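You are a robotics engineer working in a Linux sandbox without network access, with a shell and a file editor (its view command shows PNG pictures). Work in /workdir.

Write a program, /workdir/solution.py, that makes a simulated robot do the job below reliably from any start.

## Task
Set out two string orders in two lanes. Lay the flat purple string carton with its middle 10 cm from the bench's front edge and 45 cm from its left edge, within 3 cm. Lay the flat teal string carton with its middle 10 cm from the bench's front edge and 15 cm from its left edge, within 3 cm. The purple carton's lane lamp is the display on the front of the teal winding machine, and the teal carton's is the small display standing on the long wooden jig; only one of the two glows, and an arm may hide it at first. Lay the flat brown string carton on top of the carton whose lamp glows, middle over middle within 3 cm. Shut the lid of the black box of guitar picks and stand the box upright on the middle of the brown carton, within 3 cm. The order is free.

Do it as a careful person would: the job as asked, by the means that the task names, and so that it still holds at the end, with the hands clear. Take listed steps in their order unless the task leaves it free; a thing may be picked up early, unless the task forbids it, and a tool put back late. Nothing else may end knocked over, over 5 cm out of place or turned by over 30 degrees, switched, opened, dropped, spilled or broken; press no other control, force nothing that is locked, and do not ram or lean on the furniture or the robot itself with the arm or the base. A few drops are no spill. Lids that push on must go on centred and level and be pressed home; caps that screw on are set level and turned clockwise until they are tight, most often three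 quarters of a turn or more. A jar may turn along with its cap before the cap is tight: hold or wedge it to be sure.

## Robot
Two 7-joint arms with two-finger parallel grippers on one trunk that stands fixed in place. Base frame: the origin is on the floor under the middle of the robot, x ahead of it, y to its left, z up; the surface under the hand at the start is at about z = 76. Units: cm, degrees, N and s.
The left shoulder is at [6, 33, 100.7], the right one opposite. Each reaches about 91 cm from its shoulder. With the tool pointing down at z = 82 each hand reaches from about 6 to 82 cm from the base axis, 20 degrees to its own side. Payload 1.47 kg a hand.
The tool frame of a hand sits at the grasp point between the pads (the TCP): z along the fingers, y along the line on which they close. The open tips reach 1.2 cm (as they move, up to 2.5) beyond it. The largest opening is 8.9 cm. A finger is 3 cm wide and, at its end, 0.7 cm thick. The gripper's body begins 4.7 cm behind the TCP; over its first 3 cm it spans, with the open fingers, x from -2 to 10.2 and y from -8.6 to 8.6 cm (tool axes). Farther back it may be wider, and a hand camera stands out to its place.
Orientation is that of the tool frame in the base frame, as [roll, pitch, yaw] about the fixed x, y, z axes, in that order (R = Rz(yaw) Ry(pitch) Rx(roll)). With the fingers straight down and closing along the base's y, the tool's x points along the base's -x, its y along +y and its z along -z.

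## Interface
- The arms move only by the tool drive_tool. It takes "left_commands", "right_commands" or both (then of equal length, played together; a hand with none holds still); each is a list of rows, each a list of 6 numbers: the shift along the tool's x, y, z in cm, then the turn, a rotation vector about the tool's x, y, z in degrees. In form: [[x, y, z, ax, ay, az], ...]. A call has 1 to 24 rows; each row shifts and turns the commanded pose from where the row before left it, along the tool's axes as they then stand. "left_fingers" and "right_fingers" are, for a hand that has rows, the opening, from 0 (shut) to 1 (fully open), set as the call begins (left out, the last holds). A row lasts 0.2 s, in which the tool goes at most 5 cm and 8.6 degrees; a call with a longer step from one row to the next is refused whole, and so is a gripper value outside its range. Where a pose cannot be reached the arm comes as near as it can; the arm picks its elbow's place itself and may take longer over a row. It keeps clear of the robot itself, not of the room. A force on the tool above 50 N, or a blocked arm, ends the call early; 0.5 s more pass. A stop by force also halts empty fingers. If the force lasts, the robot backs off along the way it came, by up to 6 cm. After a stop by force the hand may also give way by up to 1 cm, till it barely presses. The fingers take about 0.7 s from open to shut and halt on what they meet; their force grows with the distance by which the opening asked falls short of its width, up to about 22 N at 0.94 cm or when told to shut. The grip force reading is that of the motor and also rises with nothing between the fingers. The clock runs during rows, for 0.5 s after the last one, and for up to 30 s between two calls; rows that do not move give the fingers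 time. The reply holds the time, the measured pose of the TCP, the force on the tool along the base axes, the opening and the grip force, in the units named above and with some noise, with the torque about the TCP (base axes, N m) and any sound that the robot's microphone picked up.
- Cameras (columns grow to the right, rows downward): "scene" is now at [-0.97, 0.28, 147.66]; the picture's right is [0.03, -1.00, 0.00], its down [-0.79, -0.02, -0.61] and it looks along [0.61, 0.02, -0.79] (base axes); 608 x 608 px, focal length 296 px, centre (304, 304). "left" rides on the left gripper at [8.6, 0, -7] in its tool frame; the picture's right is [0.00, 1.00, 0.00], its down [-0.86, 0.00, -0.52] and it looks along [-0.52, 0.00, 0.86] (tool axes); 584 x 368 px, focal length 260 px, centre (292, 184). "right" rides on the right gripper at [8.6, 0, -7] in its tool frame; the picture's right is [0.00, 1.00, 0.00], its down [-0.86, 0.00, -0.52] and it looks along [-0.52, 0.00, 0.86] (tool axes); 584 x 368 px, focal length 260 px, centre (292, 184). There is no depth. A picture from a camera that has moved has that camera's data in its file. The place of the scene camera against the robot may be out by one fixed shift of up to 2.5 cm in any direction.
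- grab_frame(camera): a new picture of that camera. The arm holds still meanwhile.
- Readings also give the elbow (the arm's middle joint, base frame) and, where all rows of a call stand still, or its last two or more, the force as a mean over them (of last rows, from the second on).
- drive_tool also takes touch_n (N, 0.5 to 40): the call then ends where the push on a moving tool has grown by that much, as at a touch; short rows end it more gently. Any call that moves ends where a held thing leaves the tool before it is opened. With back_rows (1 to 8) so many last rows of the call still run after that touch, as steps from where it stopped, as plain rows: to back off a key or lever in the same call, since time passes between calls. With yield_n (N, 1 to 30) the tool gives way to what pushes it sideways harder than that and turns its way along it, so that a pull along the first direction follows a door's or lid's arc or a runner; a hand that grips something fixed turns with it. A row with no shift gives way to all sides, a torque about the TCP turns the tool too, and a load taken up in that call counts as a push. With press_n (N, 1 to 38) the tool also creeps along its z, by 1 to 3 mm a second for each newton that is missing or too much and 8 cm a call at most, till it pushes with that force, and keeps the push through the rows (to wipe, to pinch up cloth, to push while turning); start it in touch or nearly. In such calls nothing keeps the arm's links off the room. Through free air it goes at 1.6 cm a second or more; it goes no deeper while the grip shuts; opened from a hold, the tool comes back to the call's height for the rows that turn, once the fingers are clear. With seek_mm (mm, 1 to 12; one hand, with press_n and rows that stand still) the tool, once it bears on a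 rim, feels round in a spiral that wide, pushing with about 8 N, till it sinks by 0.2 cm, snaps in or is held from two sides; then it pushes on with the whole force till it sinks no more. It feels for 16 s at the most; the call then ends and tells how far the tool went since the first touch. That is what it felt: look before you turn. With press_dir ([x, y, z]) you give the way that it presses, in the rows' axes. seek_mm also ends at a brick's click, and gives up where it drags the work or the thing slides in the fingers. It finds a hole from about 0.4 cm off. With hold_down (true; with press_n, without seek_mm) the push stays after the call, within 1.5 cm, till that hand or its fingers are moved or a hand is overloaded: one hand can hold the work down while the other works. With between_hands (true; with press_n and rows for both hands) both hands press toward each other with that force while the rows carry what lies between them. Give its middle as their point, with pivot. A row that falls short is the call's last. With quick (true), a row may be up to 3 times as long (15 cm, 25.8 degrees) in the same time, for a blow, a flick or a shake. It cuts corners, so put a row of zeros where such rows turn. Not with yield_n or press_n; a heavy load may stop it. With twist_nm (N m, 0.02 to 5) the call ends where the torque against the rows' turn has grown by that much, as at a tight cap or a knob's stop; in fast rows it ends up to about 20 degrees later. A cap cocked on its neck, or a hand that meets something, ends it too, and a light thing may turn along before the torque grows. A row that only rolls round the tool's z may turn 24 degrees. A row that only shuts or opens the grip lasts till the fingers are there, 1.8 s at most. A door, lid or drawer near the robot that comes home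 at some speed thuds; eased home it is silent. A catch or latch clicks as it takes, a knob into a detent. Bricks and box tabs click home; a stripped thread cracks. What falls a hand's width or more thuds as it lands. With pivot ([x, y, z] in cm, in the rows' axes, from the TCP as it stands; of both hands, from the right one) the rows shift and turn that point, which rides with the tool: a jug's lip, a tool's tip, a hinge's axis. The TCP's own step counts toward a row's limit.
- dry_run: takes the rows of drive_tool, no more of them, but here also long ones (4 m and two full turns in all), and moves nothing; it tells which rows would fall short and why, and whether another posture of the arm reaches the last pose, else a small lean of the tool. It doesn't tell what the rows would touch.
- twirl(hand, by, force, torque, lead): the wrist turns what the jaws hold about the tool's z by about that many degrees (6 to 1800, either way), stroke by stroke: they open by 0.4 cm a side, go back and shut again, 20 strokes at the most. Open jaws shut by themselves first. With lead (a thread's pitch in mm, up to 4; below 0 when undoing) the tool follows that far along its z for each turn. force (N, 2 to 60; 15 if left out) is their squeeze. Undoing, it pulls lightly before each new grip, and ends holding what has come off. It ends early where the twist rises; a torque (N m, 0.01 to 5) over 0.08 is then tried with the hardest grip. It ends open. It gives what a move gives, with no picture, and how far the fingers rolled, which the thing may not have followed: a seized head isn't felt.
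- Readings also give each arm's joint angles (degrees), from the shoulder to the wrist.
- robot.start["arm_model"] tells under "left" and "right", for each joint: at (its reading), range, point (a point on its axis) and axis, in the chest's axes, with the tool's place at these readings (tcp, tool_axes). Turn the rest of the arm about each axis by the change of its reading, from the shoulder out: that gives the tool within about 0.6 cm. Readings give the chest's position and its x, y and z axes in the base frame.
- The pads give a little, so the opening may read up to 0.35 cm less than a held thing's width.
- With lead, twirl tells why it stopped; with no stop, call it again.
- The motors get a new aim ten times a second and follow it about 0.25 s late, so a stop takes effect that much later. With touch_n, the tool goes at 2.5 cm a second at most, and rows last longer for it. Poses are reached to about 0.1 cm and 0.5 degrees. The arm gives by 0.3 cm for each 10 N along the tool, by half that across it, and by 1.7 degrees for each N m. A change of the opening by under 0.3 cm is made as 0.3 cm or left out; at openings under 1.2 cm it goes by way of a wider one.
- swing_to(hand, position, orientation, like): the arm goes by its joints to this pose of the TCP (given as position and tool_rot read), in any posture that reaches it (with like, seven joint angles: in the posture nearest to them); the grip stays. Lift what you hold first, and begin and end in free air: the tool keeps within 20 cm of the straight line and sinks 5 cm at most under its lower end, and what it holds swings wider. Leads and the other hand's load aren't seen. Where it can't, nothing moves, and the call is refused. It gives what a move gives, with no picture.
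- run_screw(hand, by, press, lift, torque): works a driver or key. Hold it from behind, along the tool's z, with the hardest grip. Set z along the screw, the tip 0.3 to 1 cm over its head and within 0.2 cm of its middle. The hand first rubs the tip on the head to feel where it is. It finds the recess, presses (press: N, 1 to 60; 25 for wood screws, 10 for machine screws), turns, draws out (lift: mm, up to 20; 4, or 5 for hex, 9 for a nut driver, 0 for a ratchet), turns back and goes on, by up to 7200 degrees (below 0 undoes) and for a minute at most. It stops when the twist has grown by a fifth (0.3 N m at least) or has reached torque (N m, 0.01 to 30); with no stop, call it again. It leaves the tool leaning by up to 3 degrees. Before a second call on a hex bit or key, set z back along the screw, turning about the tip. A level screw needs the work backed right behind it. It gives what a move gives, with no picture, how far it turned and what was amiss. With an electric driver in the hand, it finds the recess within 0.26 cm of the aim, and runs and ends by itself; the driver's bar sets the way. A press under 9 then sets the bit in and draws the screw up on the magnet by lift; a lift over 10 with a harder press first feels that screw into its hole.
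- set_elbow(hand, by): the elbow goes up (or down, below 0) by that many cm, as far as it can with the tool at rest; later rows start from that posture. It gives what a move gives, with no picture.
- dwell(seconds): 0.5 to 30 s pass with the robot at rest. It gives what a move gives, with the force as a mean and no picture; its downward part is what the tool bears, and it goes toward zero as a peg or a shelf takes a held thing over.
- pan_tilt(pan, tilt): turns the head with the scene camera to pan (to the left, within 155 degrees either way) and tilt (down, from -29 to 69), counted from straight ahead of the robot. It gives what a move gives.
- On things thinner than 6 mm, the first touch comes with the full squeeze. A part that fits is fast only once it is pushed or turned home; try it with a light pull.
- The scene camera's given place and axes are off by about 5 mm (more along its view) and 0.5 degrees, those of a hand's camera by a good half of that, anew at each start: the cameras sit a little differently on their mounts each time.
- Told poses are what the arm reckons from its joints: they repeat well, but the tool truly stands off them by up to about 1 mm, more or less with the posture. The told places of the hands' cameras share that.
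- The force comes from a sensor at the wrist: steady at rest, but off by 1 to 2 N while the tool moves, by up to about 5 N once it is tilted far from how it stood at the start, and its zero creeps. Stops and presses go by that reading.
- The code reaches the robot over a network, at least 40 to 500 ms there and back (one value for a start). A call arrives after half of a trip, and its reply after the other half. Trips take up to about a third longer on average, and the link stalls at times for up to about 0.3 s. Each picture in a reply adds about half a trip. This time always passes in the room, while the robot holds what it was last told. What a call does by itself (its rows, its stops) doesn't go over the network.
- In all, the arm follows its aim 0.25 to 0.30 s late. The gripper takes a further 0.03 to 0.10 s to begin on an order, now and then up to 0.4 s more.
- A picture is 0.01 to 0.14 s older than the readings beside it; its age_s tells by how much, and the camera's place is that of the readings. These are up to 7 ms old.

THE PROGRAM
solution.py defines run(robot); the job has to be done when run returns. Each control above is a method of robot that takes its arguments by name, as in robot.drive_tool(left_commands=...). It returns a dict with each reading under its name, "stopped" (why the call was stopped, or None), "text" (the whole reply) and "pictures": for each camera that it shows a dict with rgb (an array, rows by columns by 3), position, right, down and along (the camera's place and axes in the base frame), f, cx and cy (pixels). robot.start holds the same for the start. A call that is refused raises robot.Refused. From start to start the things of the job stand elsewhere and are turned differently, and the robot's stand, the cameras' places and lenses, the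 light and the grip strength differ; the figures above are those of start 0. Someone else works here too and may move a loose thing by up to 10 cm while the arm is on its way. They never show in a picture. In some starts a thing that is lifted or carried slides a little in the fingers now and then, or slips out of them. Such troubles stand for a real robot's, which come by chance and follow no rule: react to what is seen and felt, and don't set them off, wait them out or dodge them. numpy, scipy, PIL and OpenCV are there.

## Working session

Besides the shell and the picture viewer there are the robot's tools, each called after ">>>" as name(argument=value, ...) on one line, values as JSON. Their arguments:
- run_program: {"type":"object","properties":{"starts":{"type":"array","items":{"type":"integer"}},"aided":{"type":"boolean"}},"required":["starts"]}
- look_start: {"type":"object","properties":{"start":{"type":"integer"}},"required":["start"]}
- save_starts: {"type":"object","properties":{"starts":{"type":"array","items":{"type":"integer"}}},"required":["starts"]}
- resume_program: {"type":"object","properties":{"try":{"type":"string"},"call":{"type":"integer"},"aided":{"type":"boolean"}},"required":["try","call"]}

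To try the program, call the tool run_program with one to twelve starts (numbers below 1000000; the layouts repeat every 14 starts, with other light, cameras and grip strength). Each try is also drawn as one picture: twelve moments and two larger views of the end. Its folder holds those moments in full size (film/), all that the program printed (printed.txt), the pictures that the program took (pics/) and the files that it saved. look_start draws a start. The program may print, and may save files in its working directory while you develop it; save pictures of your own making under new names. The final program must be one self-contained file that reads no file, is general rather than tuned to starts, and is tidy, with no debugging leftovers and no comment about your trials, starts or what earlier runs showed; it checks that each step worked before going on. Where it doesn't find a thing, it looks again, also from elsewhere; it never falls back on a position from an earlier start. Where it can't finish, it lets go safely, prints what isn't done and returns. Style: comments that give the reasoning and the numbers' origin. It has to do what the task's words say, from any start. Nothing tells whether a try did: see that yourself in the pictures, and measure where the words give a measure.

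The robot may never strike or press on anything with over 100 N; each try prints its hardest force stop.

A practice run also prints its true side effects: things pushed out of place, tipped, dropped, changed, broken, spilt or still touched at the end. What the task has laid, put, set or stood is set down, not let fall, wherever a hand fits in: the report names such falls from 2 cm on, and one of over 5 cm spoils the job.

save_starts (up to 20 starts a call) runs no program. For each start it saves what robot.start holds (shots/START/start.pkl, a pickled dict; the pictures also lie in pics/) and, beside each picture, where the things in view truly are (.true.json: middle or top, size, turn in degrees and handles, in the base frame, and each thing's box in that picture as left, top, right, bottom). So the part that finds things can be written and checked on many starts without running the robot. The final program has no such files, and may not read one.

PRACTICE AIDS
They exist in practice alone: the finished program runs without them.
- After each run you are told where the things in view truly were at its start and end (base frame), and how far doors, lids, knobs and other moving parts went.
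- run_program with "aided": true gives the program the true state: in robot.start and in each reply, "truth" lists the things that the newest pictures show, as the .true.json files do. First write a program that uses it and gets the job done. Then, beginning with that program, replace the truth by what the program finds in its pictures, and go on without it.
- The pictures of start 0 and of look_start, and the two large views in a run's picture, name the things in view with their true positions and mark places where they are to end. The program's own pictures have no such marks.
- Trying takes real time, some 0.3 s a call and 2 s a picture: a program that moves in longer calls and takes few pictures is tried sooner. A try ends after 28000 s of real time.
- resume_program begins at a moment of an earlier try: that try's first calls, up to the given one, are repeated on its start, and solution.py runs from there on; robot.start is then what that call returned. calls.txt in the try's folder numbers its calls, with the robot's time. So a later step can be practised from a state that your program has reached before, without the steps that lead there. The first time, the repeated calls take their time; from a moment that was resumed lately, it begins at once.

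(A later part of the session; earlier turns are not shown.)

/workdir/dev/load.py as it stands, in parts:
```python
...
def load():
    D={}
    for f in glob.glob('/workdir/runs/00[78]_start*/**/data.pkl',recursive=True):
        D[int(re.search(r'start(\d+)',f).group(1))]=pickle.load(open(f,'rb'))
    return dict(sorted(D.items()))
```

View /workdir/tmp/a.png

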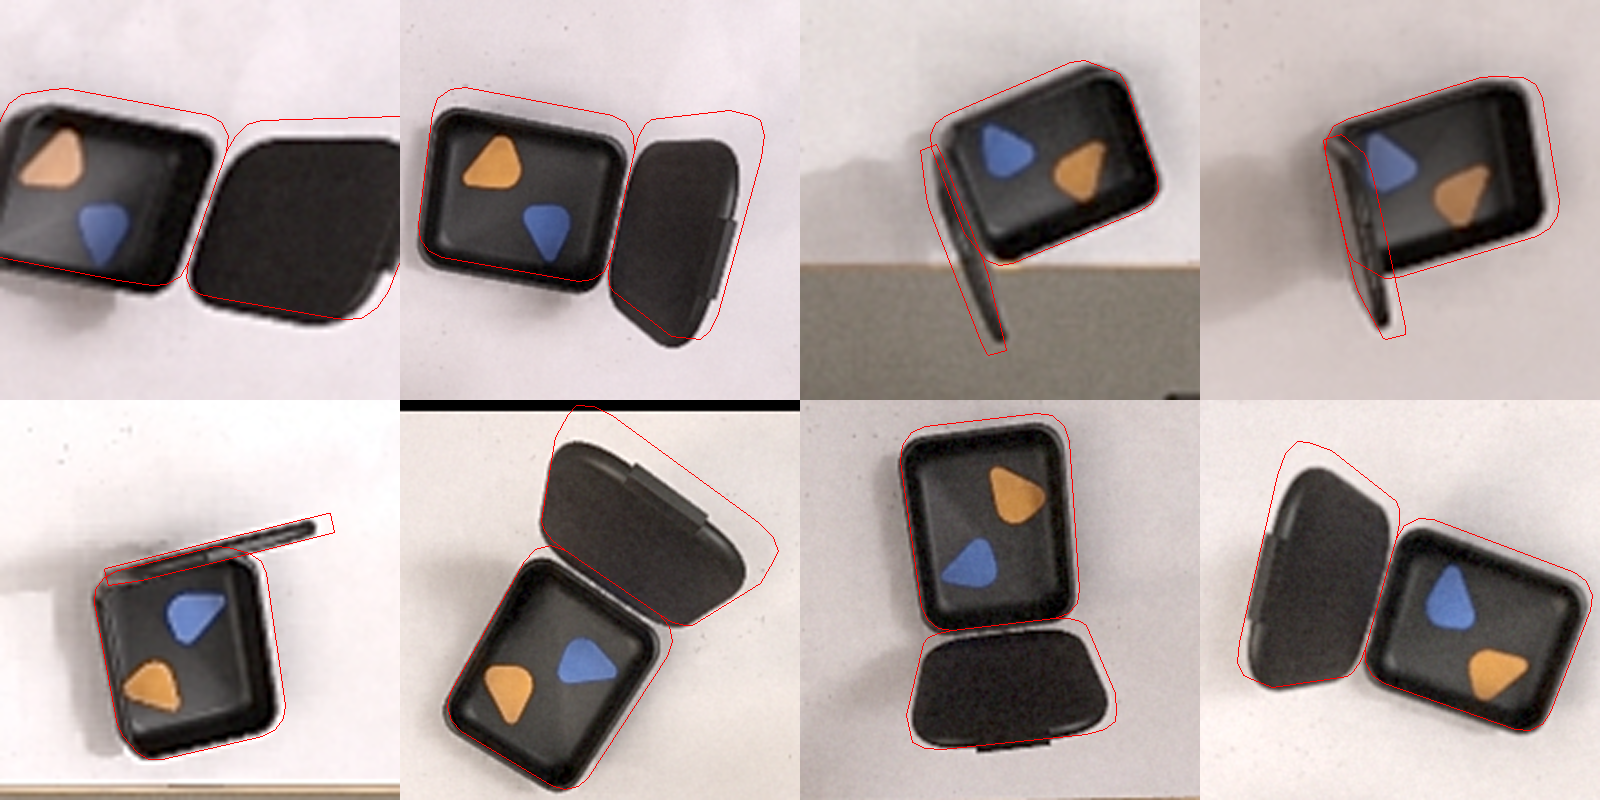

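```bash
cd /workdir && ls -la . src dev && cat src/a_head.py
```

```text
.:
total 52
drwxr-xr-x  9 agent agent 4096 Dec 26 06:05 .
drwxr-xr-x 22 root  root  4096 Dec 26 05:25 ..
drwxr-xr-x  2 agent agent 4096 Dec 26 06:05 dev
-rw-r--r--  1 agent agent  503 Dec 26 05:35 mont.py
drwxr-xr-x  2 agent agent 4096 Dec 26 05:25 pics
drwxr-xr-x 21 agent agent 4096 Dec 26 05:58 runs
drwxr-xr-x 22 agent agent 4096 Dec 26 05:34 shots
-rw-r--r--  1 agent agent 5311 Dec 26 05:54 solution.py
drwxr-xr-x  2 agent agent 4096 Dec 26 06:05 src
drwxr-xr-x  3 agent agent 4096 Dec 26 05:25 start0
-rw-r--r--  1 agent agent  793 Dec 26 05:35 tab.py
drwxr-xr-x  2 agent agent 4096 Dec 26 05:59 tmp

dev:
total 48
drwxr-xr-x 2 agent agent 4096 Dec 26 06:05 .
drwxr-xr-x 9 agent agent 4096 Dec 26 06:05 ..
-rw-r--r-- 1 agent agent 1431 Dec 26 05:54 c1.py
-rw-r--r-- 1 agent agent 1391 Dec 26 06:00 col.py
-rw-r--r-- 1 agent agent 1514 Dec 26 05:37 e1.py
-rw-r--r-- 1 agent agent 2490 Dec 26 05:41 e2.py
-rw-r--r-- 1 agent agent 2480 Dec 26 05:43 e3.py
-rw-r--r-- 1 agent agent 1953 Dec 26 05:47 e4.py
-rw-r--r-- 1 agent agent 3880 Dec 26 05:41 lib.py
-rw-r--r-- 1 agent agent  238 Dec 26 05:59 load.py
-rw-r--r-- 1 agent agent  963 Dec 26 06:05 tb.py
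-rw-r--r-- 1 agent agent 1286 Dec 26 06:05 tv.py

src:
total 32
drwxr-xr-x 2 agent agent  4096 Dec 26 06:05 .
drwxr-xr-x 9 agent agent  4096 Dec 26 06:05 ..
-rw-r--r-- 1 agent agent  4103 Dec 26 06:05 a_head.py
-rw-r--r-- 1 agent agent 12792 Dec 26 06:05 b_vision.py
"""Set out two string orders in their lanes, with the pick box on the lit one.

The cartons are wider than the jaws open, so they are slid over the bench under
two fingertips; only the brown one is lifted, between both hands. The program
goes round one loop: look at the bench, do the next thing that is missing, look
again. So a thing that was moved or has slipped is dealt with like any other.

Lengths are in cm, angles in degrees, forces in N, all in the base frame.
"""
import heapq
from typing import NamedTuple

import cv2
import numpy as np
from scipy.optimize import minimize
from scipy.spatial.transform import Rotation

# The job: each lane's distance from the bench's front edge and from its left edge.
LANES = {"purple": (10.0, 45.0), "teal": (10.0, 15.0)}
CARTONS = ("teal", "brown", "purple")

# The things, as measured. The lid is hinged on the upper rim of a short side.
CARTON, CARTON_HEIGHT = 10.5, 0.8
BOX_WIDTH, BOX_LENGTH, BOX_WALL, LID_THICKNESS = 7.0, 8.5, 2.7, 0.7
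BENCH_TRIM = 0.3        # wooden rim round the bench's white top
BENCH_LENGTH = 105.0    # white part of the top, from the left edge to the green mat
STRIP = 30.0            # depth of the clear strip in front of the tools

# The robot, from its description.
HANDS = ("left", "right")
SIDE = {"left": 1.0, "right": -1.0}
SHOULDER = {"left": np.array([6.0, 33.0]), "right": np.array([6.0, -33.0])}
NOMINAL_TOP = 76.0      # the bench's height until it has been felt
CAMERA_AT = np.array([8.6, 0.0, -7.0])
FINGER_WIDTH, FULL_OPENING = 3.0, 8.9
FINGER_ROW = 207        # the fingers never reach above this row of a hand's picture


class Place(NamedTuple):
    """A thing's middle, its turn about the vertical, and how far its lid is open."""
    x: float
    y: float
    yaw: float = 0.0
    lid: float = 0.0

    @property
    def xy(self):
        return np.array([self.x, self.y])


class Bench(NamedTuple):
    """The front left corner of the bench's top, and the direction from front to back."""
    corner: np.ndarray
    yaw: float
    top: float

    def point(self, from_front, from_left):
        return self.corner + from_front * unit(self.yaw) + from_left * unit(self.yaw - 90)

    def distances(self, xy):
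        """How far points lie from the front edge and from the left edge."""
        return (xy - self.corner) @ unit(self.yaw), (xy - self.corner) @ unit(self.yaw - 90)


class CannotFinish(Exception):
    """Raised with the reason why the job has to be left."""


def unit(angle):
    return np.array([np.cos(np.radians(angle)), np.sin(np.radians(angle))])


def bearing(vector):
    return np.degrees(np.arctan2(vector[1], vector[0]))


def wrap(angle, period):
    """The angle nearest to zero that is the same up to whole periods."""
    return (angle + period / 2) % period - period / 2


def turned(xy, angle):
    c, s = unit(angle)
    return np.asarray(xy) @ np.array([[c, s], [-s, c]])


def at_height(xy, z):
    xy = np.asarray(xy, float)
    return np.concatenate([xy, np.full(xy.shape[:-1] + (1,), z)], axis=-1)


def apart(a, b):
    return np.linalg.norm(np.subtract(a[:2], b[:2]))


def ramp(value, zero, one):
    return np.clip((value - zero) / (one - zero), 0, 1).astype(np.float32)


def grid(x_range, y_range, cell):
    xs, ys = np.arange(*x_range, cell), np.arange(*y_range, cell)
    return np.stack(np.meshgrid(xs, ys, indexing="ij"), axis=-1)


def blobs(mask):
    """The connected parts of a mask, the largest first."""
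    count, labels, stats, _ = cv2.connectedComponentsWithStats(mask.astype(np.uint8))
    return (labels == i for i in sorted(range(1, count), key=lambda i: -stats[i, cv2.CC_STAT_AREA]))


def climb(score, start, steps):
    """The best values near start, and their score; steps are the first moves tried."""
    steps = np.array(steps, float)
    simplex = np.vstack([np.zeros(len(steps)), np.eye(len(steps))])
    best = minimize(lambda move: -score(start + move * steps), simplex[0], method="Nelder-Mead",
                    options={"initial_simplex": simplex, "xatol": 0.03, "fatol": 1e-3})
    return start + best.x * steps, -best.fun
```

```bash
cd /workdir && cat src/b_vision.py
```

```text
# ---------------------------------------------------------------- seeing

# Hue range, and the saturations between which a colour comes to count in full. With the
# bench taken as white the cartons read 190, 35 and 272 degrees at a saturation of 0.4 to
# 0.6. Glare on their gloss pales them and turns the purple bluish, hence the low limits.
TINTS = {"teal": (170, 212, 0.12, 0.26), "brown": (20, 52, 0.16, 0.32), "purple": (240, 305, 0.08, 0.20)}


class View:
    """A picture with its camera, in colours relative to the bench's white."""

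    def __init__(self, picture, top, from_hand=True):
        self.eye = np.array(picture["position"], float)
        self.axes = np.array([picture[axis] for axis in ("right", "down", "along")], float)
        self.focal, self.centre = picture["f"], np.array([picture["cx"], picture["cy"]])
        rgb = cv2.GaussianBlur(picture["rgb"].astype(np.float32), (0, 0), 0.8)
        rgb = rgb[:FINGER_ROW] if from_hand else rgb
        pixels = grid((0, rgb.shape[0]), (0, rgb.shape[1]), 1)[..., ::-1]
        self.rays = at_height((pixels + 0.5 - self.centre) / self.focal, 1.0) @ self.axes
        # What lies within the arms' reach at the bench's height is mostly its white top.
        ground = self.ground(top)
        near = rgb[(np.abs(ground[..., 0] - 60) < 25) & (np.abs(ground[..., 1]) < 55)]
        level = near.min(axis=1)
        low, high = np.percentile(level, [55, 85])
        white = np.median(near[(level >= low) & (level <= high)], axis=0)
        self.hue, self.saturation, self.value = cv2.split(cv2.cvtColor(rgb / white, cv2.COLOR_RGB2HSV))

    def ground(self, z):
        """Where each pixel's ray comes down to the height z."""
        length = (z - self.eye[2]) / np.minimum(self.rays[..., 2:], -1e-3)
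        return self.eye[:2] + length * self.rays[..., :2]

    def pixels(self, points):
        local = (points - self.eye) @ self.axes.T
        return self.centre - 0.5 + self.focal * local[..., :2] / np.maximum(local[..., 2:], 1e-3)

    def sample(self, image, xy, z, outside):
        """An image's values at a two-dimensional array of points at the height z."""
        where = self.pixels(at_height(xy, z)).astype(np.float32)
        return cv2.remap(image.astype(np.float32), where, None, cv2.INTER_LINEAR,
                         borderMode=cv2.BORDER_CONSTANT, borderValue=outside)

    def hued(self, low, high):
        return (self.hue - low) % 360 < (high - low) % 360

    def tint(self, colour):
        """How surely each pixel has a carton's colour. The floor is brownish too, but darker."""
        low, high, pale, full = TINTS[colour]
        bright = ramp(self.value, 0.48, 0.56) if colour == "brown" else ramp(self.value, 0.3, 0.45)
        return self.hued(low, high) * ramp(self.saturation, pale, full) * bright

    def white(self):
        return (self.value > 0.6) & (self.saturation < 0.2)

    def black(self):
        """How surely each pixel is black; shadows on the bench keep half of its brightness."""
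        return ramp(self.value, 0.46, 0.30)

    def on_bench(self, bench):
        from_front, from_left = bench.distances(self.ground(bench.top))
        return (from_front > 0.5) & (from_left > 0.5) & (from_left < BENCH_LENGTH)


def find_bench(view, top):
    """The bench, from where its white top ends at the front and on the left; or None."""
    cell = 0.1
    points = grid((22, 85), (-25, 80), cell)
    white = view.sample(view.white(), points, top, 0) > 0.5
    seen = view.sample(np.ones_like(view.value), points, top, 0) > 0.99
    sheet = next(blobs(cv2.morphologyEx(white.astype(np.uint8), cv2.MORPH_OPEN, np.ones((15, 15)))), None)
    if sheet is None:
        return None
    # The first white point of each column is on the front edge, unless a thing lies there.
    columns = np.flatnonzero(sheet.any(axis=0))
    rows = sheet[:, columns].argmax(axis=0)
    edge = points[rows, columns][seen[np.maximum(rows - 5, 0), columns] & (rows > 5)]
    if len(edge) < 30 / cell:
        return None
    lag = len(edge) // 3
    yaw = np.median(bearing((edge[lag:] - edge[:-lag]).T)) - 90
    front = np.median(edge @ unit(yaw))
    # The left edge is taken near the corner; farther back, bright drawer handles adjoin it.
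    rows = np.flatnonzero(sheet.any(axis=1))
    columns = sheet.shape[1] - 1 - sheet[rows, ::-1].argmax(axis=1)
    edge = points[rows, columns][seen[rows, np.minimum(columns + 5, sheet.shape[1] - 1)]]
    edge = edge[np.abs(edge @ unit(yaw) - front - 10) < 8]
    if len(edge) < 8 / cell:
        return None
    left = np.median(edge @ unit(yaw + 90))
    return Bench((front - BENCH_TRIM) * unit(yaw) + (left + BENCH_TRIM) * unit(yaw + 90), yaw, top)


def square_templates(cell):
    """For turns in steps of 6 degrees: the mean over a carton less that over a rim round it."""
    offsets = grid((-36 * cell, 36.5 * cell), (-36 * cell, 36.5 * cell), cell)
    for yaw in range(-42, 48, 6):
        distance = np.abs(turned(offsets, -yaw)).max(axis=-1) - CARTON / 2
        inside, rim = distance < 0, (distance > 0.3) & (distance < 1.8)
        yield yaw, (inside / inside.sum() - rim / rim.sum()).astype(np.float32)


def find_carton(view, bench, colour, z):
    """A carton with its top at the height z: its place, and the share of its outline that shows."""
    cell = 0.3
    tint = view.tint(colour)
    points = grid(bench.corner[0] + np.array([-12, STRIP + 12]), bench.corner[1] + np.array([-BENCH_LENGTH, 8]), cell)
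    flat = cv2.morphologyEx(view.sample(tint, points, z, 0), cv2.MORPH_CLOSE, np.ones((5, 5)))  # fills the print
    # What the black box covers speaks neither for nor against the carton.
    flat = np.maximum(flat, 0.5 * view.sample(view.black() * view.on_bench(bench), points, z, 0))
    from_front, from_left = bench.distances(points)
    allowed = (from_front > 0) & (from_front < STRIP) & (from_left > 0)
    best, start = -1, None
    for yaw, template in square_templates(cell):
        match = cv2.filter2D(flat, -1, template, borderType=cv2.BORDER_CONSTANT) * allowed
        if match.max() > best:
            best, start = match.max(), np.array([*points.reshape(-1, 2)[match.argmax()], yaw])

    # Then the outline is drawn onto the colour's sharp edges, which glare does not shift.
    def ring(distance):
        side = np.stack([np.full(20, CARTON / 2 + distance), np.linspace(-4.6, 4.6, 20)], axis=-1)
        return np.concatenate([turned(side, angle) for angle in (0, 90, 180, 270)])

    rings = np.array([ring(distance) for distance in (-0.5, -0.3, -0.1, 0.1, 0.3, 0.5)])

    def across_edges(place):
        return view.sample(tint, place[:2] + turned(rings, place[2]), z, 0)

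    place, _ = climb(lambda p: np.mean(across_edges(p)[:3] - across_edges(p)[3:]), start, (0.4, 0.4, 3))
    values = across_edges(place)
    shown = np.mean(values[:2].max(axis=0) - values[-1] > 0.35)
    return Place(*place[:2], wrap(place[2], 90)), shown


def find_beneath(views, colour, upper, z):
    """The place of a carton that another one covers, from how far it sticks out."""
    offsets = grid((-16, 16.1), (-16, 16.1), 0.2)
    shifts = []
    for view in views:
        tint = view.sample(view.tint(colour), upper.xy + turned(offsets, upper.yaw), z, 0) > 0.5
        visible = offsets[cv2.morphologyEx(tint.astype(np.uint8), cv2.MORPH_OPEN, np.ones((3, 3))) > 0]
        low, high = (visible.min(axis=0), visible.max(axis=0)) if len(visible) else (np.zeros(2), np.zeros(2))
        shifts.append(np.maximum(high - CARTON / 2, 0) + np.minimum(low + CARTON / 2, 0))
    return Place(*(upper.xy + turned(max(shifts, key=np.linalg.norm), upper.yaw)), upper.yaw)


def box_solids(place, foot):
    """Corner points of the box's body and of its lid; place.yaw points to the hinge."""
    radius = 1.2
    half = np.array([BOX_LENGTH, BOX_WIDTH]) / 2
    outline = np.array([np.sign(unit(quarter + 45)) * (half - radius) + radius * unit(quarter + angle)
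                        for quarter in (0, 90, 180, 270) for angle in (0, 30, 60, 90)])
    body = np.vstack([at_height(outline, 0), at_height(outline, BOX_WALL)])
    lid = np.vstack([at_height(outline, BOX_WALL), at_height(outline, BOX_WALL + LID_THICKNESS)])
    hinge = np.array([BOX_LENGTH / 2, BOX_WALL])
    lid[:, ::2] = hinge + turned(lid[:, ::2] - hinge, -place.lid)
    return [np.column_stack([place.xy + turned(solid[:, :2], place.yaw), foot + solid[:, 2]]) for solid in (body, lid)]


def find_box(view, bench, foot, lid=None):
    """The box standing at the height foot: its place and how well its silhouette fits (0 to 1).

    The lid's angle is fitted as well, unless it is given.
    """
    known = view.on_bench(bench)
    black = view.black() * known
    # Bridge the gap at the hinge, and fill in the coloured picks.
    solid = cv2.morphologyEx((black > 0.5).astype(np.uint8), cv2.MORPH_CLOSE, np.ones((3, 3)))
    cv2.drawContours(solid, cv2.findContours(solid, cv2.RETR_EXTERNAL, cv2.CHAIN_APPROX_SIMPLE)[0], -1, 1, -1)
    black = np.maximum(black, cv2.erode(solid, np.ones((5, 5))))
    ground = view.ground(foot + BOX_WALL)
    pixel_area = np.abs(np.linalg.det(np.stack(np.gradient(ground, axis=(0, 1)), axis=-1)))
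    result = None, 0.0
    for blob in blobs(solid):
        if blob.sum() < 200:
            break
        middle = ground[blob].mean(axis=0)
        if pixel_area[blob].sum() > 0.7 * BOX_WIDTH * BOX_LENGTH and bench.distances(middle)[0] < STRIP:
            near = cv2.dilate(blob.astype(np.uint8), np.ones((7, 7)))
            result = max(result, fit_box(view, black * near, known, middle, foot, lid), key=lambda fit: fit[1])
    return result


def fit_box(view, black, known, middle, foot, lid):
    """Match the box's silhouette to the black pixels round middle, by overlap over union."""
    left, top, width, height = cv2.boundingRect((black > 0).astype(np.uint8))
    left, top = max(left - 25, 0), max(top - 25, 0)
    window = np.s_[top:top + height + 50, left:left + width + 50]
    # Three times the resolution makes the score smooth enough to climb.
    black, known = (cv2.resize(image[window].astype(np.float32), None, fx=3, fy=3) for image in (black, known))

    def overlap(values):
        place = Place(*values[:3], np.clip(values[3], 0, 115) if lid is None else lid)
        drawn = np.zeros(black.shape, np.uint8)
        for solid in box_solids(place, foot):
            corners = (view.pixels(solid) - (left, top)) * 3 + 1
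            cv2.fillConvexPoly(drawn, cv2.convexHull(np.round(corners * 16).astype(np.int32)), 1, shift=4)
        both = black[drawn > 0].sum()
        return both / (known[drawn > 0].sum() + black.sum() - both)

    guesses = []
    for angle in (0, 50, 100) if lid is None else (lid,):
        for yaw in range(0, 360, 15):
            # Shift the guess so that the silhouette, not the body, is centred on the blob.
            points = np.vstack(box_solids(Place(*middle, yaw, angle), foot))
            spread = (view.eye[2] - foot - BOX_WALL) / (view.eye[2] - points[:, 2:])
            seen_at = (view.eye[:2] + (points[:, :2] - view.eye[:2]) * spread).mean(axis=0)
            guesses.append(np.array([*(2 * middle - seen_at), yaw, angle]))
    guesses.sort(key=overlap, reverse=True)
    values, score = max((climb(overlap, guess, (0.6, 0.6, 6, 8)) for guess in guesses[:5]), key=lambda fit: fit[1])
    return Place(*values[:3], np.clip(values[3], 0, 115) if lid is None else lid), score


def read_lamps(view, bench):
    """Whether each lane's lamp is seen to glow; None if the jig or the winder is not in view."""
    ground = view.ground(bench.top + 3)
    from_front, from_left = bench.distances(ground)
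    zone = (from_front > STRIP) & (from_front < 72) & (from_left > 0) & (from_left < 62)
    teal = zone & view.hued(170, 215) & (view.saturation > 0.3) & (view.value > 0.12)
    winder = next(blobs(teal), None)
    wood = next(blobs(zone & (from_front < 50) & view.hued(20, 52) & (view.saturation > 0.35)), None)
    if winder is None or wood is None or np.ptp(from_left[winder]) < 12 or np.ptp(from_left[wood]) < 35:
        return None
    vivid = zone & (view.saturation > 0.4) & (view.value > 0.4)
    left, top, width, height = cv2.boundingRect(winder.astype(np.uint8))
    # The jig's figures are green, and nothing else on this part of the bench is.
    on_jig = vivid & view.hued(90, 160)
    on_jig[top:top + height, left:left + width] = False
    # The winder's display is in the lower left quarter of its outline. Any vivid colour
    # counts there but the teal of its case and the yellow of the button below it.
    face = np.s_[top + height // 2:top + height, left:left + width // 2]
    on_winder = (vivid & ~view.hued(165, 220) & ~view.hued(20, 75))[face]
    return {"teal": on_jig.sum() >= 4, "purple": on_winder.sum() >= 4}
```

```bash
cd /workdir && cat dev/lib.py dev/c1.py dev/load.py dev/tv.py dev/tb.py
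```

```text
import numpy as np, cv2, time
from scipy.spatial.transform import Rotation as Rot

def down(yaw=0.0):
    """tool pointing down; yaw 0: tool x = -base x, y = +base y"""
    return Rot.from_euler('z',yaw,degrees=True).as_matrix()@np.diag([-1.,1.,-1.])
def rx(a): return Rot.from_euler('x',a,degrees=True).as_matrix()
def ry(a): return Rot.from_euler('y',a,degrees=True).as_matrix()
def rz(a): return Rot.from_euler('z',a,degrees=True).as_matrix()

class Bot:
    def __init__(s,robot):
        s.r=robot; s.last=robot.start; s.truth=robot.start.get('truth')
    def take(s,rep):
        s.last=rep
        if rep.get('truth'): s.truth=rep['truth']
        return rep
    def pose(s,h):
        return np.array(s.last[h+'_position'],float),Rot.from_euler('xyz',s.last[h+'_tool_rot'],degrees=True).as_matrix()
    def rows(s,p0,R0,p1,R1,n):
        rv=Rot.from_matrix(R0.T@R1).as_rotvec()/n
        out=[];R=R0
        for i in range(n):
            out.append(list(map(float,R.T@(p1-p0)/n))+list(map(float,np.degrees(rv))))
            R=R@Rot.from_rotvec(rv).as_matrix()
        return out
    def need(s,p0,R0,p1,R1,step,turn):
        return max(1,int(np.ceil(max(np.linalg.norm(p1-p0)/step,np.degrees(Rot.from_matrix(R0.T@R1).magnitude())/turn))))
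    def move(s,goals,step=4.0,turn=8.0,fingers={},still=0,**kw):
        st={h:s.pose(h) for h in goals}
        goals={h:(np.array(g[0],float),st[h][1] if g[1] is None else g[1]) for h,g in goals.items()}
        n=max(s.need(*st[h],*goals[h],step,turn) for h in goals)
        rows={h:s.rows(*st[h],*goals[h],n)+[[0]*6]*still for h in goals}
        for i in range(0,n+still,24):
            a={h+'_commands':rows[h][i:i+24] for h in goals}
            a.update({h+'_fingers':f for h,f in fingers.items()})
            rep=s.take(s.r.drive_tool(**a,**kw))
            if rep['stopped']: break
        return rep
    def show(s,tag,h):
        l=s.last
        print(tag,h,'t',l['time_s'],l[h+'_position'],l[h+'_tool_rot'],'F',l[h+'_wrist_force'],'M',l[h+'_moment'],'w',l[h+'_gripper_width'],l[h+'_gripper_force'],'stop',l['stopped'],list(l.get('pictures',{})))
    def grab(s,c):
        rep=s.r.grab_frame(camera=c)
        if rep.get('truth'): s.truth=rep['truth']
        return rep['pictures'][c]
    def things(s,names=('string pack','pick box','pick box lid')):
        t=s.truth
        if isinstance(t,dict): t=t.get('things',t)
        for x in t:
            if x['name'] in names: print('   ',{k:v for k,v in x.items() if k in('name','centre','yaw','tilt','now')})

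SH={'left':np.array([6,33.]),'right':np.array([6,-33.])}
def yaw_of(b,h):
    p,R=b.pose(h)
    y=np.degrees(np.arctan2(-R[1,0],-R[0,0]))
    az=np.degrees(np.arctan2(*(p[:2]-SH[h])[::-1]))
    j7=b.last[h+'_joint angles'][6]
    guess=az+180+(j7 if h=='left' else -j7)
    return y+360*np.round((guess-y)/360)
def go(b,goals,step=4.0,turn=8.0,fingers={},still=0,**kw):
    """goals: hand -> (pos, unwrapped yaw)"""
    st={h:b.pose(h) for h in goals}; y0={h:yaw_of(b,h) for h in goals}
    n=max(1,int(np.ceil(max(max(np.linalg.norm(np.array(g[0])-st[h][0])/step,abs(g[1]-y0[h])/turn) for h,g in goals.items()))))
    rows={}
    for h,(p1,y1) in goals.items():
        p,R=st[h]; p0=p; rows[h]=[]
        for i in range(1,n+1):
            q=p0+(np.array(p1)-p0)*i/n; Q=down(y0[h]+(y1-y0[h])*i/n)
            rows[h]+=b.rows(p,R,q,Q,1); p,R=q,Q
        rows[h]+=[[0]*6]*still
    for i in range(0,n+still,24):
        a={h+'_commands':rows[h][i:i+24] for h in goals}
        a.update({h+'_fingers':f for h,f in fingers.items()})
        rep=b.take(b.r.drive_tool(**a,**kw))
        if rep['stopped']: break
    return rep
def joints(b):
    print('   J',b.last['left_joint angles'],b.last['right_joint angles'])
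def extra(rep):
    print('   TXT',[l for l in rep['text'].split('\n') if not l.startswith(('time_s','left_','right_','chest','head'))])
import pickle
def att(h,t=0.0): return rz(h)@ry(-t)@np.diag([1.,-1.,-1.])
def cam_pose(target,height,h,t):
    R=att(h,t); d=R[:,0]*[1,1,0]; d/=np.linalg.norm(d)
    back=np.tan(np.radians(31.1-t-14))*height
    cam=np.array([target[0],target[1],76+height])+d*back
    return cam-R@[8.6,0,-7],R
def run(robot):
    b=Bot(robot); out=[]
    def shot(c,tag):
        p=b.grab(c); out.append((tag,c,p,b.truth))
    for h,p,hd in (('left',[32,50,108],30),('right',[32,-50,108],-30)):
        b.take(robot.swing_to(hand=h,position=p,orientation=[180,0,hd],like=[-30,-25,0,125,0,80,0]))
    joints(b)
    b.take(robot.pan_tilt(pan=8,tilt=42)); shot('scene','scene')
    T=list(robot.start['truth'])+list(b.truth)
    bench=[t for t in T if t['name']=='workbench'][0]; front=bench['top'][0]-38.4; left=bench['top'][1]+62.5
    b.move({'left':cam_pose([front+15,left-25],48,0,15),'right':cam_pose([front+15,left-75],48,0,15)},still=2); joints(b); b.show('s','left'); b.show('s','right')
    shot('left','survey'); T+=b.truth; shot('right','survey'); T+=b.truth
    box=[t for t in T if t['name']=='pick box'][0]['centre']
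    packs=sorted({tuple(t['centre']) for t in T if t['name']=='string pack'},key=lambda c:-c[1])
    b.move({'left':cam_pose(packs[1],24,-20,15),'right':cam_pose(box,28,0,15)},still=2); b.show('c','left'); b.show('c','right')
    shot('left','close'); shot('right','close')
    pickle.dump(out,open('data.pkl','wb'))
import pickle,glob,re
def load():
    D={}
    for f in glob.glob('/workdir/runs/00[78]_start*/**/data.pkl',recursive=True):
        D[int(re.search(r'start(\d+)',f).group(1))]=pickle.load(open(f,'rb'))
    return dict(sorted(D.items()))
import sys,time
exec(open('/workdir/src/a_head.py').read()+open('/workdir/src/b_vision.py').read())
from load import *
D=load()
for s,d in D.items():
    T={(t['name'],tuple(t.get('centre',t.get('top')))):t for x in d for t in x[3]}
    packs=sorted([t for t in T.values() if t['name']=='string pack'],key=lambda t:-t['centre'][1])
    b=[t for t in T.values() if t['name']=='workbench'][0]; c=np.array([b['top'][0]-38.4,b['top'][1]+62.5])
    box=[t for t in T.values() if t['name']=='pick box'][0]
    t0=time.time()
    V=[View(x[2],76,x[1]!='scene') for x in d]
    b0=find_bench(V[0],76); b1=find_bench(V[1],76)
    print(s,'scene',(b0.corner-c).round(1),round(b0.yaw,1),'hand',(b1.corner-c).round(1),round(b1.yaw,1),{k:int(v) for k,v in read_lamps(V[0],b0).items()})
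    for col,t in zip(CARTONS,packs):
        line='   %6s'%col
        for v in V[1:4]:
            p,q=find_carton(v,b1,col,76.8); e=p.xy-t['centre'][:2]
            line+=' | %5.1f %5.1f %3.0f q%.2f'%(*e,wrap(p.yaw-t['yaw'],90),q)
        print(line)
    line='      box'
    for v in (V[1],V[2],V[4]):
        p,q=find_box(v,b1,76)
        line+=' | %5.1f %5.1f %3.0f l%3.0f q%.2f'%(*(p.xy-box['centre'][:2]),wrap(p.yaw-box['yaw']-90,360),p.lid,q) if p else ' | none'
    print(line,' t%.1f'%(time.time()-t0))
exec(open('/workdir/src/a_head.py').read()+open('/workdir/src/b_vision.py').read())
from load import *
D=load(); out=[]
for s,i in ((19,2),(19,4),(17,2),(21,2),(27,2),(20,4),(14,4),(15,4)):
    d=D[s]; T={(t['name'],tuple(t.get('centre',t.get('top')))):t for x in d for t in x[3]}
    box=[t for t in T.values() if t['name']=='pick box'][0]
    v=View(d[i][2],76); P=Place(*box['centre'][:2],box['yaw']+90,100)
    c=v.pixels(np.vstack(box_solids(P,76))).mean(0).round().astype(int); r=50 if i==2 else 90
    im=np.pad(d[i][2]['rgb'],((100,100),(100,100),(0,0)))[c[1]-r+100:c[1]+r+100,c[0]-r+100:c[0]+r+100]; k=400/(2*r)
    im=cv2.resize((255*(im/255.)**0.7).astype(np.uint8),(400,400),interpolation=cv2.INTER_CUBIC)
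    for so in box_solids(P,76):
        cv2.polylines(im,[cv2.convexHull(((v.pixels(so)-c+r+0.5)*k).astype(np.int32))],True,(255,0,0),1)
    out.append(im)
cv2.imwrite('../tmp/a.png',np.vstack([np.hstack(out[:4]),np.hstack(out[4:])])[...,::-1])
```

View /workdir/start0/pics/000_scene.png

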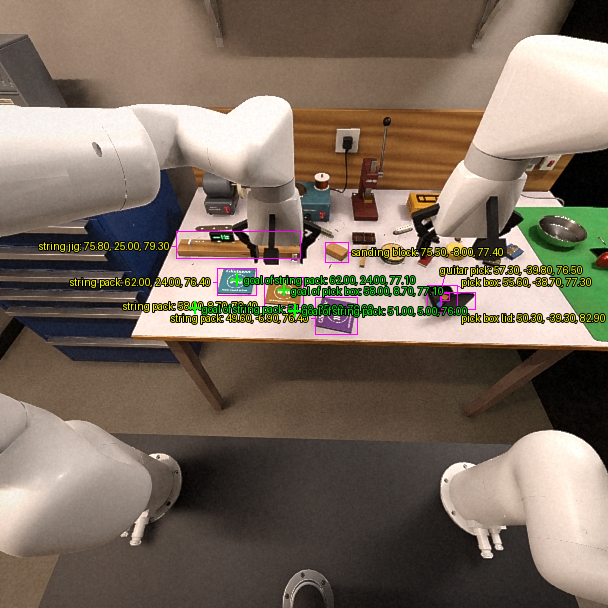

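```bash
cd /workdir/dev && cat e2.py e3.py e4.py && python3 - <<'E'
from load import *
import numpy as np, cv2
D=load()
for s,d in D.items():
    T={(t['name'],tuple(t.get('centre',t.get('top')))):t for x in d for t in x[3]}
    packs=sorted([t for t in T.values() if t['name']=='string pack'],key=lambda t:-t['centre'][1])
    b=[t for t in T.values() if t['name']=='workbench'][0]; c=np.array([b['top'][0]-38.4,b['top'][1]+62.5])
    box=[t for t in T.values() if t['name']=='pick box'][0]
    print(s,c.round(1),[(*np.round(t['centre'][:2],1).tolist(),round(t['yaw'])) for t in packs],(*np.round(box['centre'][:2],1).tolist(),round(box['yaw']+90)))
d=D[14]
cv2.imwrite('../tmp/a.png',np.hstack([d[0][2]['rgb'][:552],cv2.resize(np.vstack([d[1][2]['rgb'],d[2][2]['rgb']]),None,fx=.75,fy=.75)])[...,::-1])
E
```

```text
def run(robot):
    b=Bot(robot)
    for h,p,yaw,like in (('left',[32,50,105],210,[-30,-20,0,120,0,80,0]),('right',[32,-52,105],150,[-30,-20,0,120,0,80,0])):
        rep=b.take(robot.swing_to(hand=h,position=p,orientation=[180,0,180+yaw-360],like=like)); extra(rep); joints(b)
    b.take(robot.pan_tilt(pan=0,tilt=48)); b.grab('scene')
    # lid
    c=np.array([48.2,-43.8]); a=17+90; u=np.array([np.cos(np.radians(a)),np.sin(np.radians(a))]); hinge=c+4.3*u
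    yaw=a+90
    tip=2.45
    def at(s,z): return [*(hinge+s*u),z+tip]
    go(b,{'right':(at(4,92),yaw)},fingers={'right':0.0}); b.show('above','right'); joints(b); b.grab('right')
    go(b,{'right':(at(4,85),yaw)},step=2,touch_n=5); b.show('behind','right')
    for s,z in ((1,85),(-1,85),(-3,84.5),(-5,83),(-6,81.5)):
        rep=go(b,{'right':(at(s,z),yaw)},step=0.7); b.show('push','right'); extra(rep); b.grab('scene'); b.things(('pick box','pick box lid'))
    rep=go(b,{'right':(at(-6.5,78),yaw)},step=0.2,touch_n=4); b.show('touch','right'); extra(rep); b.grab('scene'); b.things(('pick box','pick box lid'))
    p,_=b.pose('right')
    rep=go(b,{'right':(p,yaw)},still=6,press_n=12); b.show('press','right'); extra(rep); b.grab('scene'); b.things(('pick box','pick box lid'))
    go(b,{'right':([*c,92],yaw)},fingers={'right':1.0}); b.grab('right'); b.things(('pick box','pick box lid'))
    # two-hand lift
    c=np.array([43.7,9.7]); w=0.75; tip=1.95
    L=lambda c,g,z:([c[0],c[1]+6.75+g,z+tip],270)
    Rr=lambda c,g,z:([c[0],c[1]-6.75-g,z+tip],90)
    rep=go(b,{'left':L(c,1,88),'right':Rr(c,1,88)},fingers={'left':w,'right':w}); b.show('both','left'); b.show('both','right'); joints(b); extra(rep)
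    b.grab('left'); b.grab('scene')
    rep=go(b,{'left':L(c,1,77),'right':Rr(c,1,77)},step=2,still=2); b.show('low','left'); b.show('low','right');extra(rep)
    rep=go(b,{'left':L(c,1,76.15),'right':Rr(c,1,76.15)},step=0.3,still=2); b.show('low','left'); b.show('low','right');extra(rep)
    rep=go(b,{'left':L(c,0.2,76.15),'right':Rr(c,0.2,76.15)},step=0.3,still=2); b.show('in','left'); b.show('in','right');extra(rep)
    b.grab('left')
    z=[[0]*6]*6
    rep=b.take(robot.drive_tool(left_commands=z,right_commands=z,press_n=5,between_hands=True)); b.show('sq','left'); b.show('sq','right');extra(rep)
    up=[[0,0,-0.3,0,0,0]]*5
    rep=b.take(robot.drive_tool(left_commands=up,right_commands=up,press_n=5,between_hands=True)); b.show('up','left'); b.show('up','right');extra(rep)
    b.grab('left'); b.things()
def run(robot):
    b=Bot(robot)
    def both(d,step=1.0,**kw):
        d=np.array(d,float); n=int(np.ceil(np.linalg.norm(d)/step))
        rows={h+'_commands':[list(map(float,b.pose(h)[1].T@d/n))+[0,0,0]]*n for h in('left','right')}
        rep=b.take(robot.drive_tool(**rows,press_n=5,between_hands=True,**kw)); b.show('c','left'); b.show('c','right');extra(rep)
    both([1.7,-19.9,0],2.0); b.grab('left'); b.things(('string pack',))
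    both([0,0,-0.5],0.2); b.grab('left'); b.things(('string pack',))
    pl,_=b.pose('left'); pr,_=b.pose('right')
    go(b,{'left':(pl+[0,1,0],270),'right':(pr+[0,-1,0],90)},step=0.3); b.show('rel','left'); b.show('rel','right')
    go(b,{'left':(pl+[0,1,10],270),'right':(pr+[0,-1,10],90)}); b.grab('left'); b.things(('string pack',))
    go(b,{'left':([45.4,-10.2,90],180),'right':([35,-50,100],150)},fingers={'left':0.6}); b.grab('left')
    go(b,{'left':([45.4,-10.2,81],180)})
    go(b,{'left':([45.4,-10.2,78],180)},step=0.25,touch_n=2); b.show('touch','left')
    p,R=b.pose('left')
    go(b,{'left':(p+[0,3,0],180)},step=0.5,press_n=4); b.show('drag','left')
    go(b,{'left':(p+[0,3,10],180)}); b.grab('left'); b.things(('string pack',))
    # push stack from the right side
    go(b,{'left':([45.4,-10.2-8,88],90)},fingers={'left':0.75})
    go(b,{'left':([45.4,-10.2-8,79],90)},step=2,still=2)
    go(b,{'left':([45.4,-10.2-8,78.15],90)},step=0.3,still=2); b.show('low','left')
    go(b,{'left':([45.4,35-6.75,78.15],90)},step=2); b.show('pushed','left')
    go(b,{'left':([45.4,34-6.75,78.15],90)},step=1)
    go(b,{'left':([45.4,34-6.75,90],90)}); b.grab('left'); b.things(('string pack',))
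    # box
    c=[48.5,-43.9]
    go(b,{'right':([*c,88],107+180-180)},fingers={'right':1.0}); b.grab('right')
    go(b,{'right':([*c,78.9],107)},step=1.5,touch_n=4); b.show('down','right'); b.grab('right')
    go(b,{'right':([*c,78.9],107)},fingers={'right':0.6},still=5); b.show('grip','right'); b.grab('right')
    go(b,{'right':([*c,80],107)},step=0.5); b.show('lift','right'); b.things(('pick box','pick box lid'))
    go(b,{'right':([46,-5,80],180)},step=3); b.show('carry','right'); b.grab('right'); b.things(('pick box','pick box lid'))
    rep=go(b,{'right':([46,-5,78],180)},step=0.2,touch_n=2); b.show('set','right'); extra(rep)
    p,R=b.pose('right')
    go(b,{'right':(p,180)},fingers={'right':1.0},still=4); b.show('open','right')
    go(b,{'right':(p+[0,0,12],180)}); b.grab('right'); b.things(('pick box','pick box lid'))
def run(robot):
    b=Bot(robot)
    def both(d,step=1.0,f=10,**kw):
        d=np.array(d,float); n=max(1,int(np.ceil(np.linalg.norm(d)/step))) if np.any(d) else 4
        rows={h+'_commands':[list(map(float,b.pose(h)[1].T@d/n))+[0,0,0]]*n for h in('left','right')}
        rep=b.take(robot.drive_tool(**rows,press_n=f,between_hands=True,**kw)); l=b.last
        print(d,step,f,'t',l['time_s'],np.round(np.array(l['left_position'])-l['right_position'],2),l['left_position'],l['left_wrist_force'],l['right_wrist_force'],l['stopped'],[x for x in rep['text'].split('\n') if 'heard' in x])
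    def see(): b.grab('left'); print([ (x['centre'],x['yaw'],x['tilt']) for x in b.truth if x['name']=='string pack'])
    both([0,0,0]); 
    both([0,-6,0],0.3); both([0,6,0],0.5); see()
    both([6,0,0],0.5); both([-6,0,0],1.0); see()
    both([0,-10,0],0.5); both([1.7,-9.9,0],0.5); see()
    both([0,0,-0.5],0.1); see()
    both([0,0,-0.3],0.1); see()
    pl,_=b.pose('left'); pr,_=b.pose('right')
    go(b,{'left':(pl+[0,1,0],270),'right':(pr+[0,-1,0],90)},step=0.3); b.show('rel','left'); b.show('rel','right')
    go(b,{'left':(pl+[0,1,10],270),'right':(pr+[0,-1,10],90)}); see()
    go(b,{'left':([45.4,-10.2,90],180),'right':([35,-50,100],150)},fingers={'left':0.6}); 
    go(b,{'left':([45.4,-10.2,81],180)})
    go(b,{'left':([45.4,-10.2,78],180)},step=0.25,touch_n=2); b.show('touch','left')
    p,R=b.pose('left')
    go(b,{'left':(p+[0,2,0],180)},step=0.5,press_n=4); b.show('drag','left')
    go(b,{'left':(p+[0,2,10],180)}); see()
    # push stack from the right side
    go(b,{'left':([45.4,-10.2-8,88],90)},fingers={'left':0.75})
    go(b,{'left':([45.4,-10.2-8,79],90)},step=2,still=2)
    go(b,{'left':([45.4,-10.2-8,78.15],90)},step=0.3,still=2); b.show('low','left')
    go(b,{'left':([45.4,35-6.75,78.15],90)},step=2); b.show('pushed','left')
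    go(b,{'left':([45.4,34-6.75,78.15],90)},step=1)
    go(b,{'left':([45.4,34-6.75,90],90)}); see()
14 [41.2 50. ] [(62.0, 24.0, -90), (58.0, 8.7, -95), (49.6, -6.9, -12)] (55.6, -38.7, 186)
15 [46.2 50. ] [(59.1, 19.6, -85), (67.0, 7.0, -90), (65.2, -11.8, 84)] (63.7, -35.8, 71)
16 [41.2 45. ] [(62.0, 19.0, -90), (53.5, -3.0, -3), (62.0, -15.0, -90)] (51.1, -36.0, 177)
17 [46.2 50. ] [(68.2, 21.7, -5), (67.0, 7.0, -90), (70.2, -8.3, -1)] (51.8, -40.5, 114)
18 [36.2 50. ] [(57.0, 24.0, -90), (55.9, 8.0, 89), (57.0, -10.0, -90)] (45.4, -41.1, -36)
19 [41.2 55. ] [(56.9, 24.4, -95), (62.0, 12.0, -90), (45.7, -8.4, 87)] (57.4, -44.0, 260)
20 [41.2 55. ] [(63.1, 29.8, -88), (60.0, 11.9, 87), (60.8, -1.7, 2)] (55.3, -22.1, -32)
21 [36.2 50. ] [(59.8, 25.4, 177), (43.7, 9.7, 92), (45.4, -10.2, 179)] (48.2, -43.8, 107)
22 [41.2 50. ] [(66.0, 21.7, 179), (52.5, 3.7, -3), (55.1, -21.8, -178)] (46.9, -39.0, -55)
23 [46.2 55. ] [(67.0, 29.0, -90), (66.9, 13.8, 177), (62.9, -5.9, -97)] (52.7, -19.0, 18)
24 [41.2 55. ] [(48.2, 27.4, 90), (51.4, 7.7, -2), (54.2, -5.5, -12)] (53.5, -37.7, 178)
25 [36.2 50. ] [(57.0, 24.0, -90), (59.2, 2.4, -94), (42.6, -10.3, -104)] (57.2, -34.5, -3)
26 [41.2 45. ] [(56.8, 20.3, 93), (59.1, -2.4, 1), (62.0, -15.0, -90)] (47.3, -22.4, -52)
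27 [41.2 55. ] [(60.7, 38.6, 5), (62.0, 12.0, -90), (62.0, -5.0, -90)] (48.2, -34.9, 14)
```

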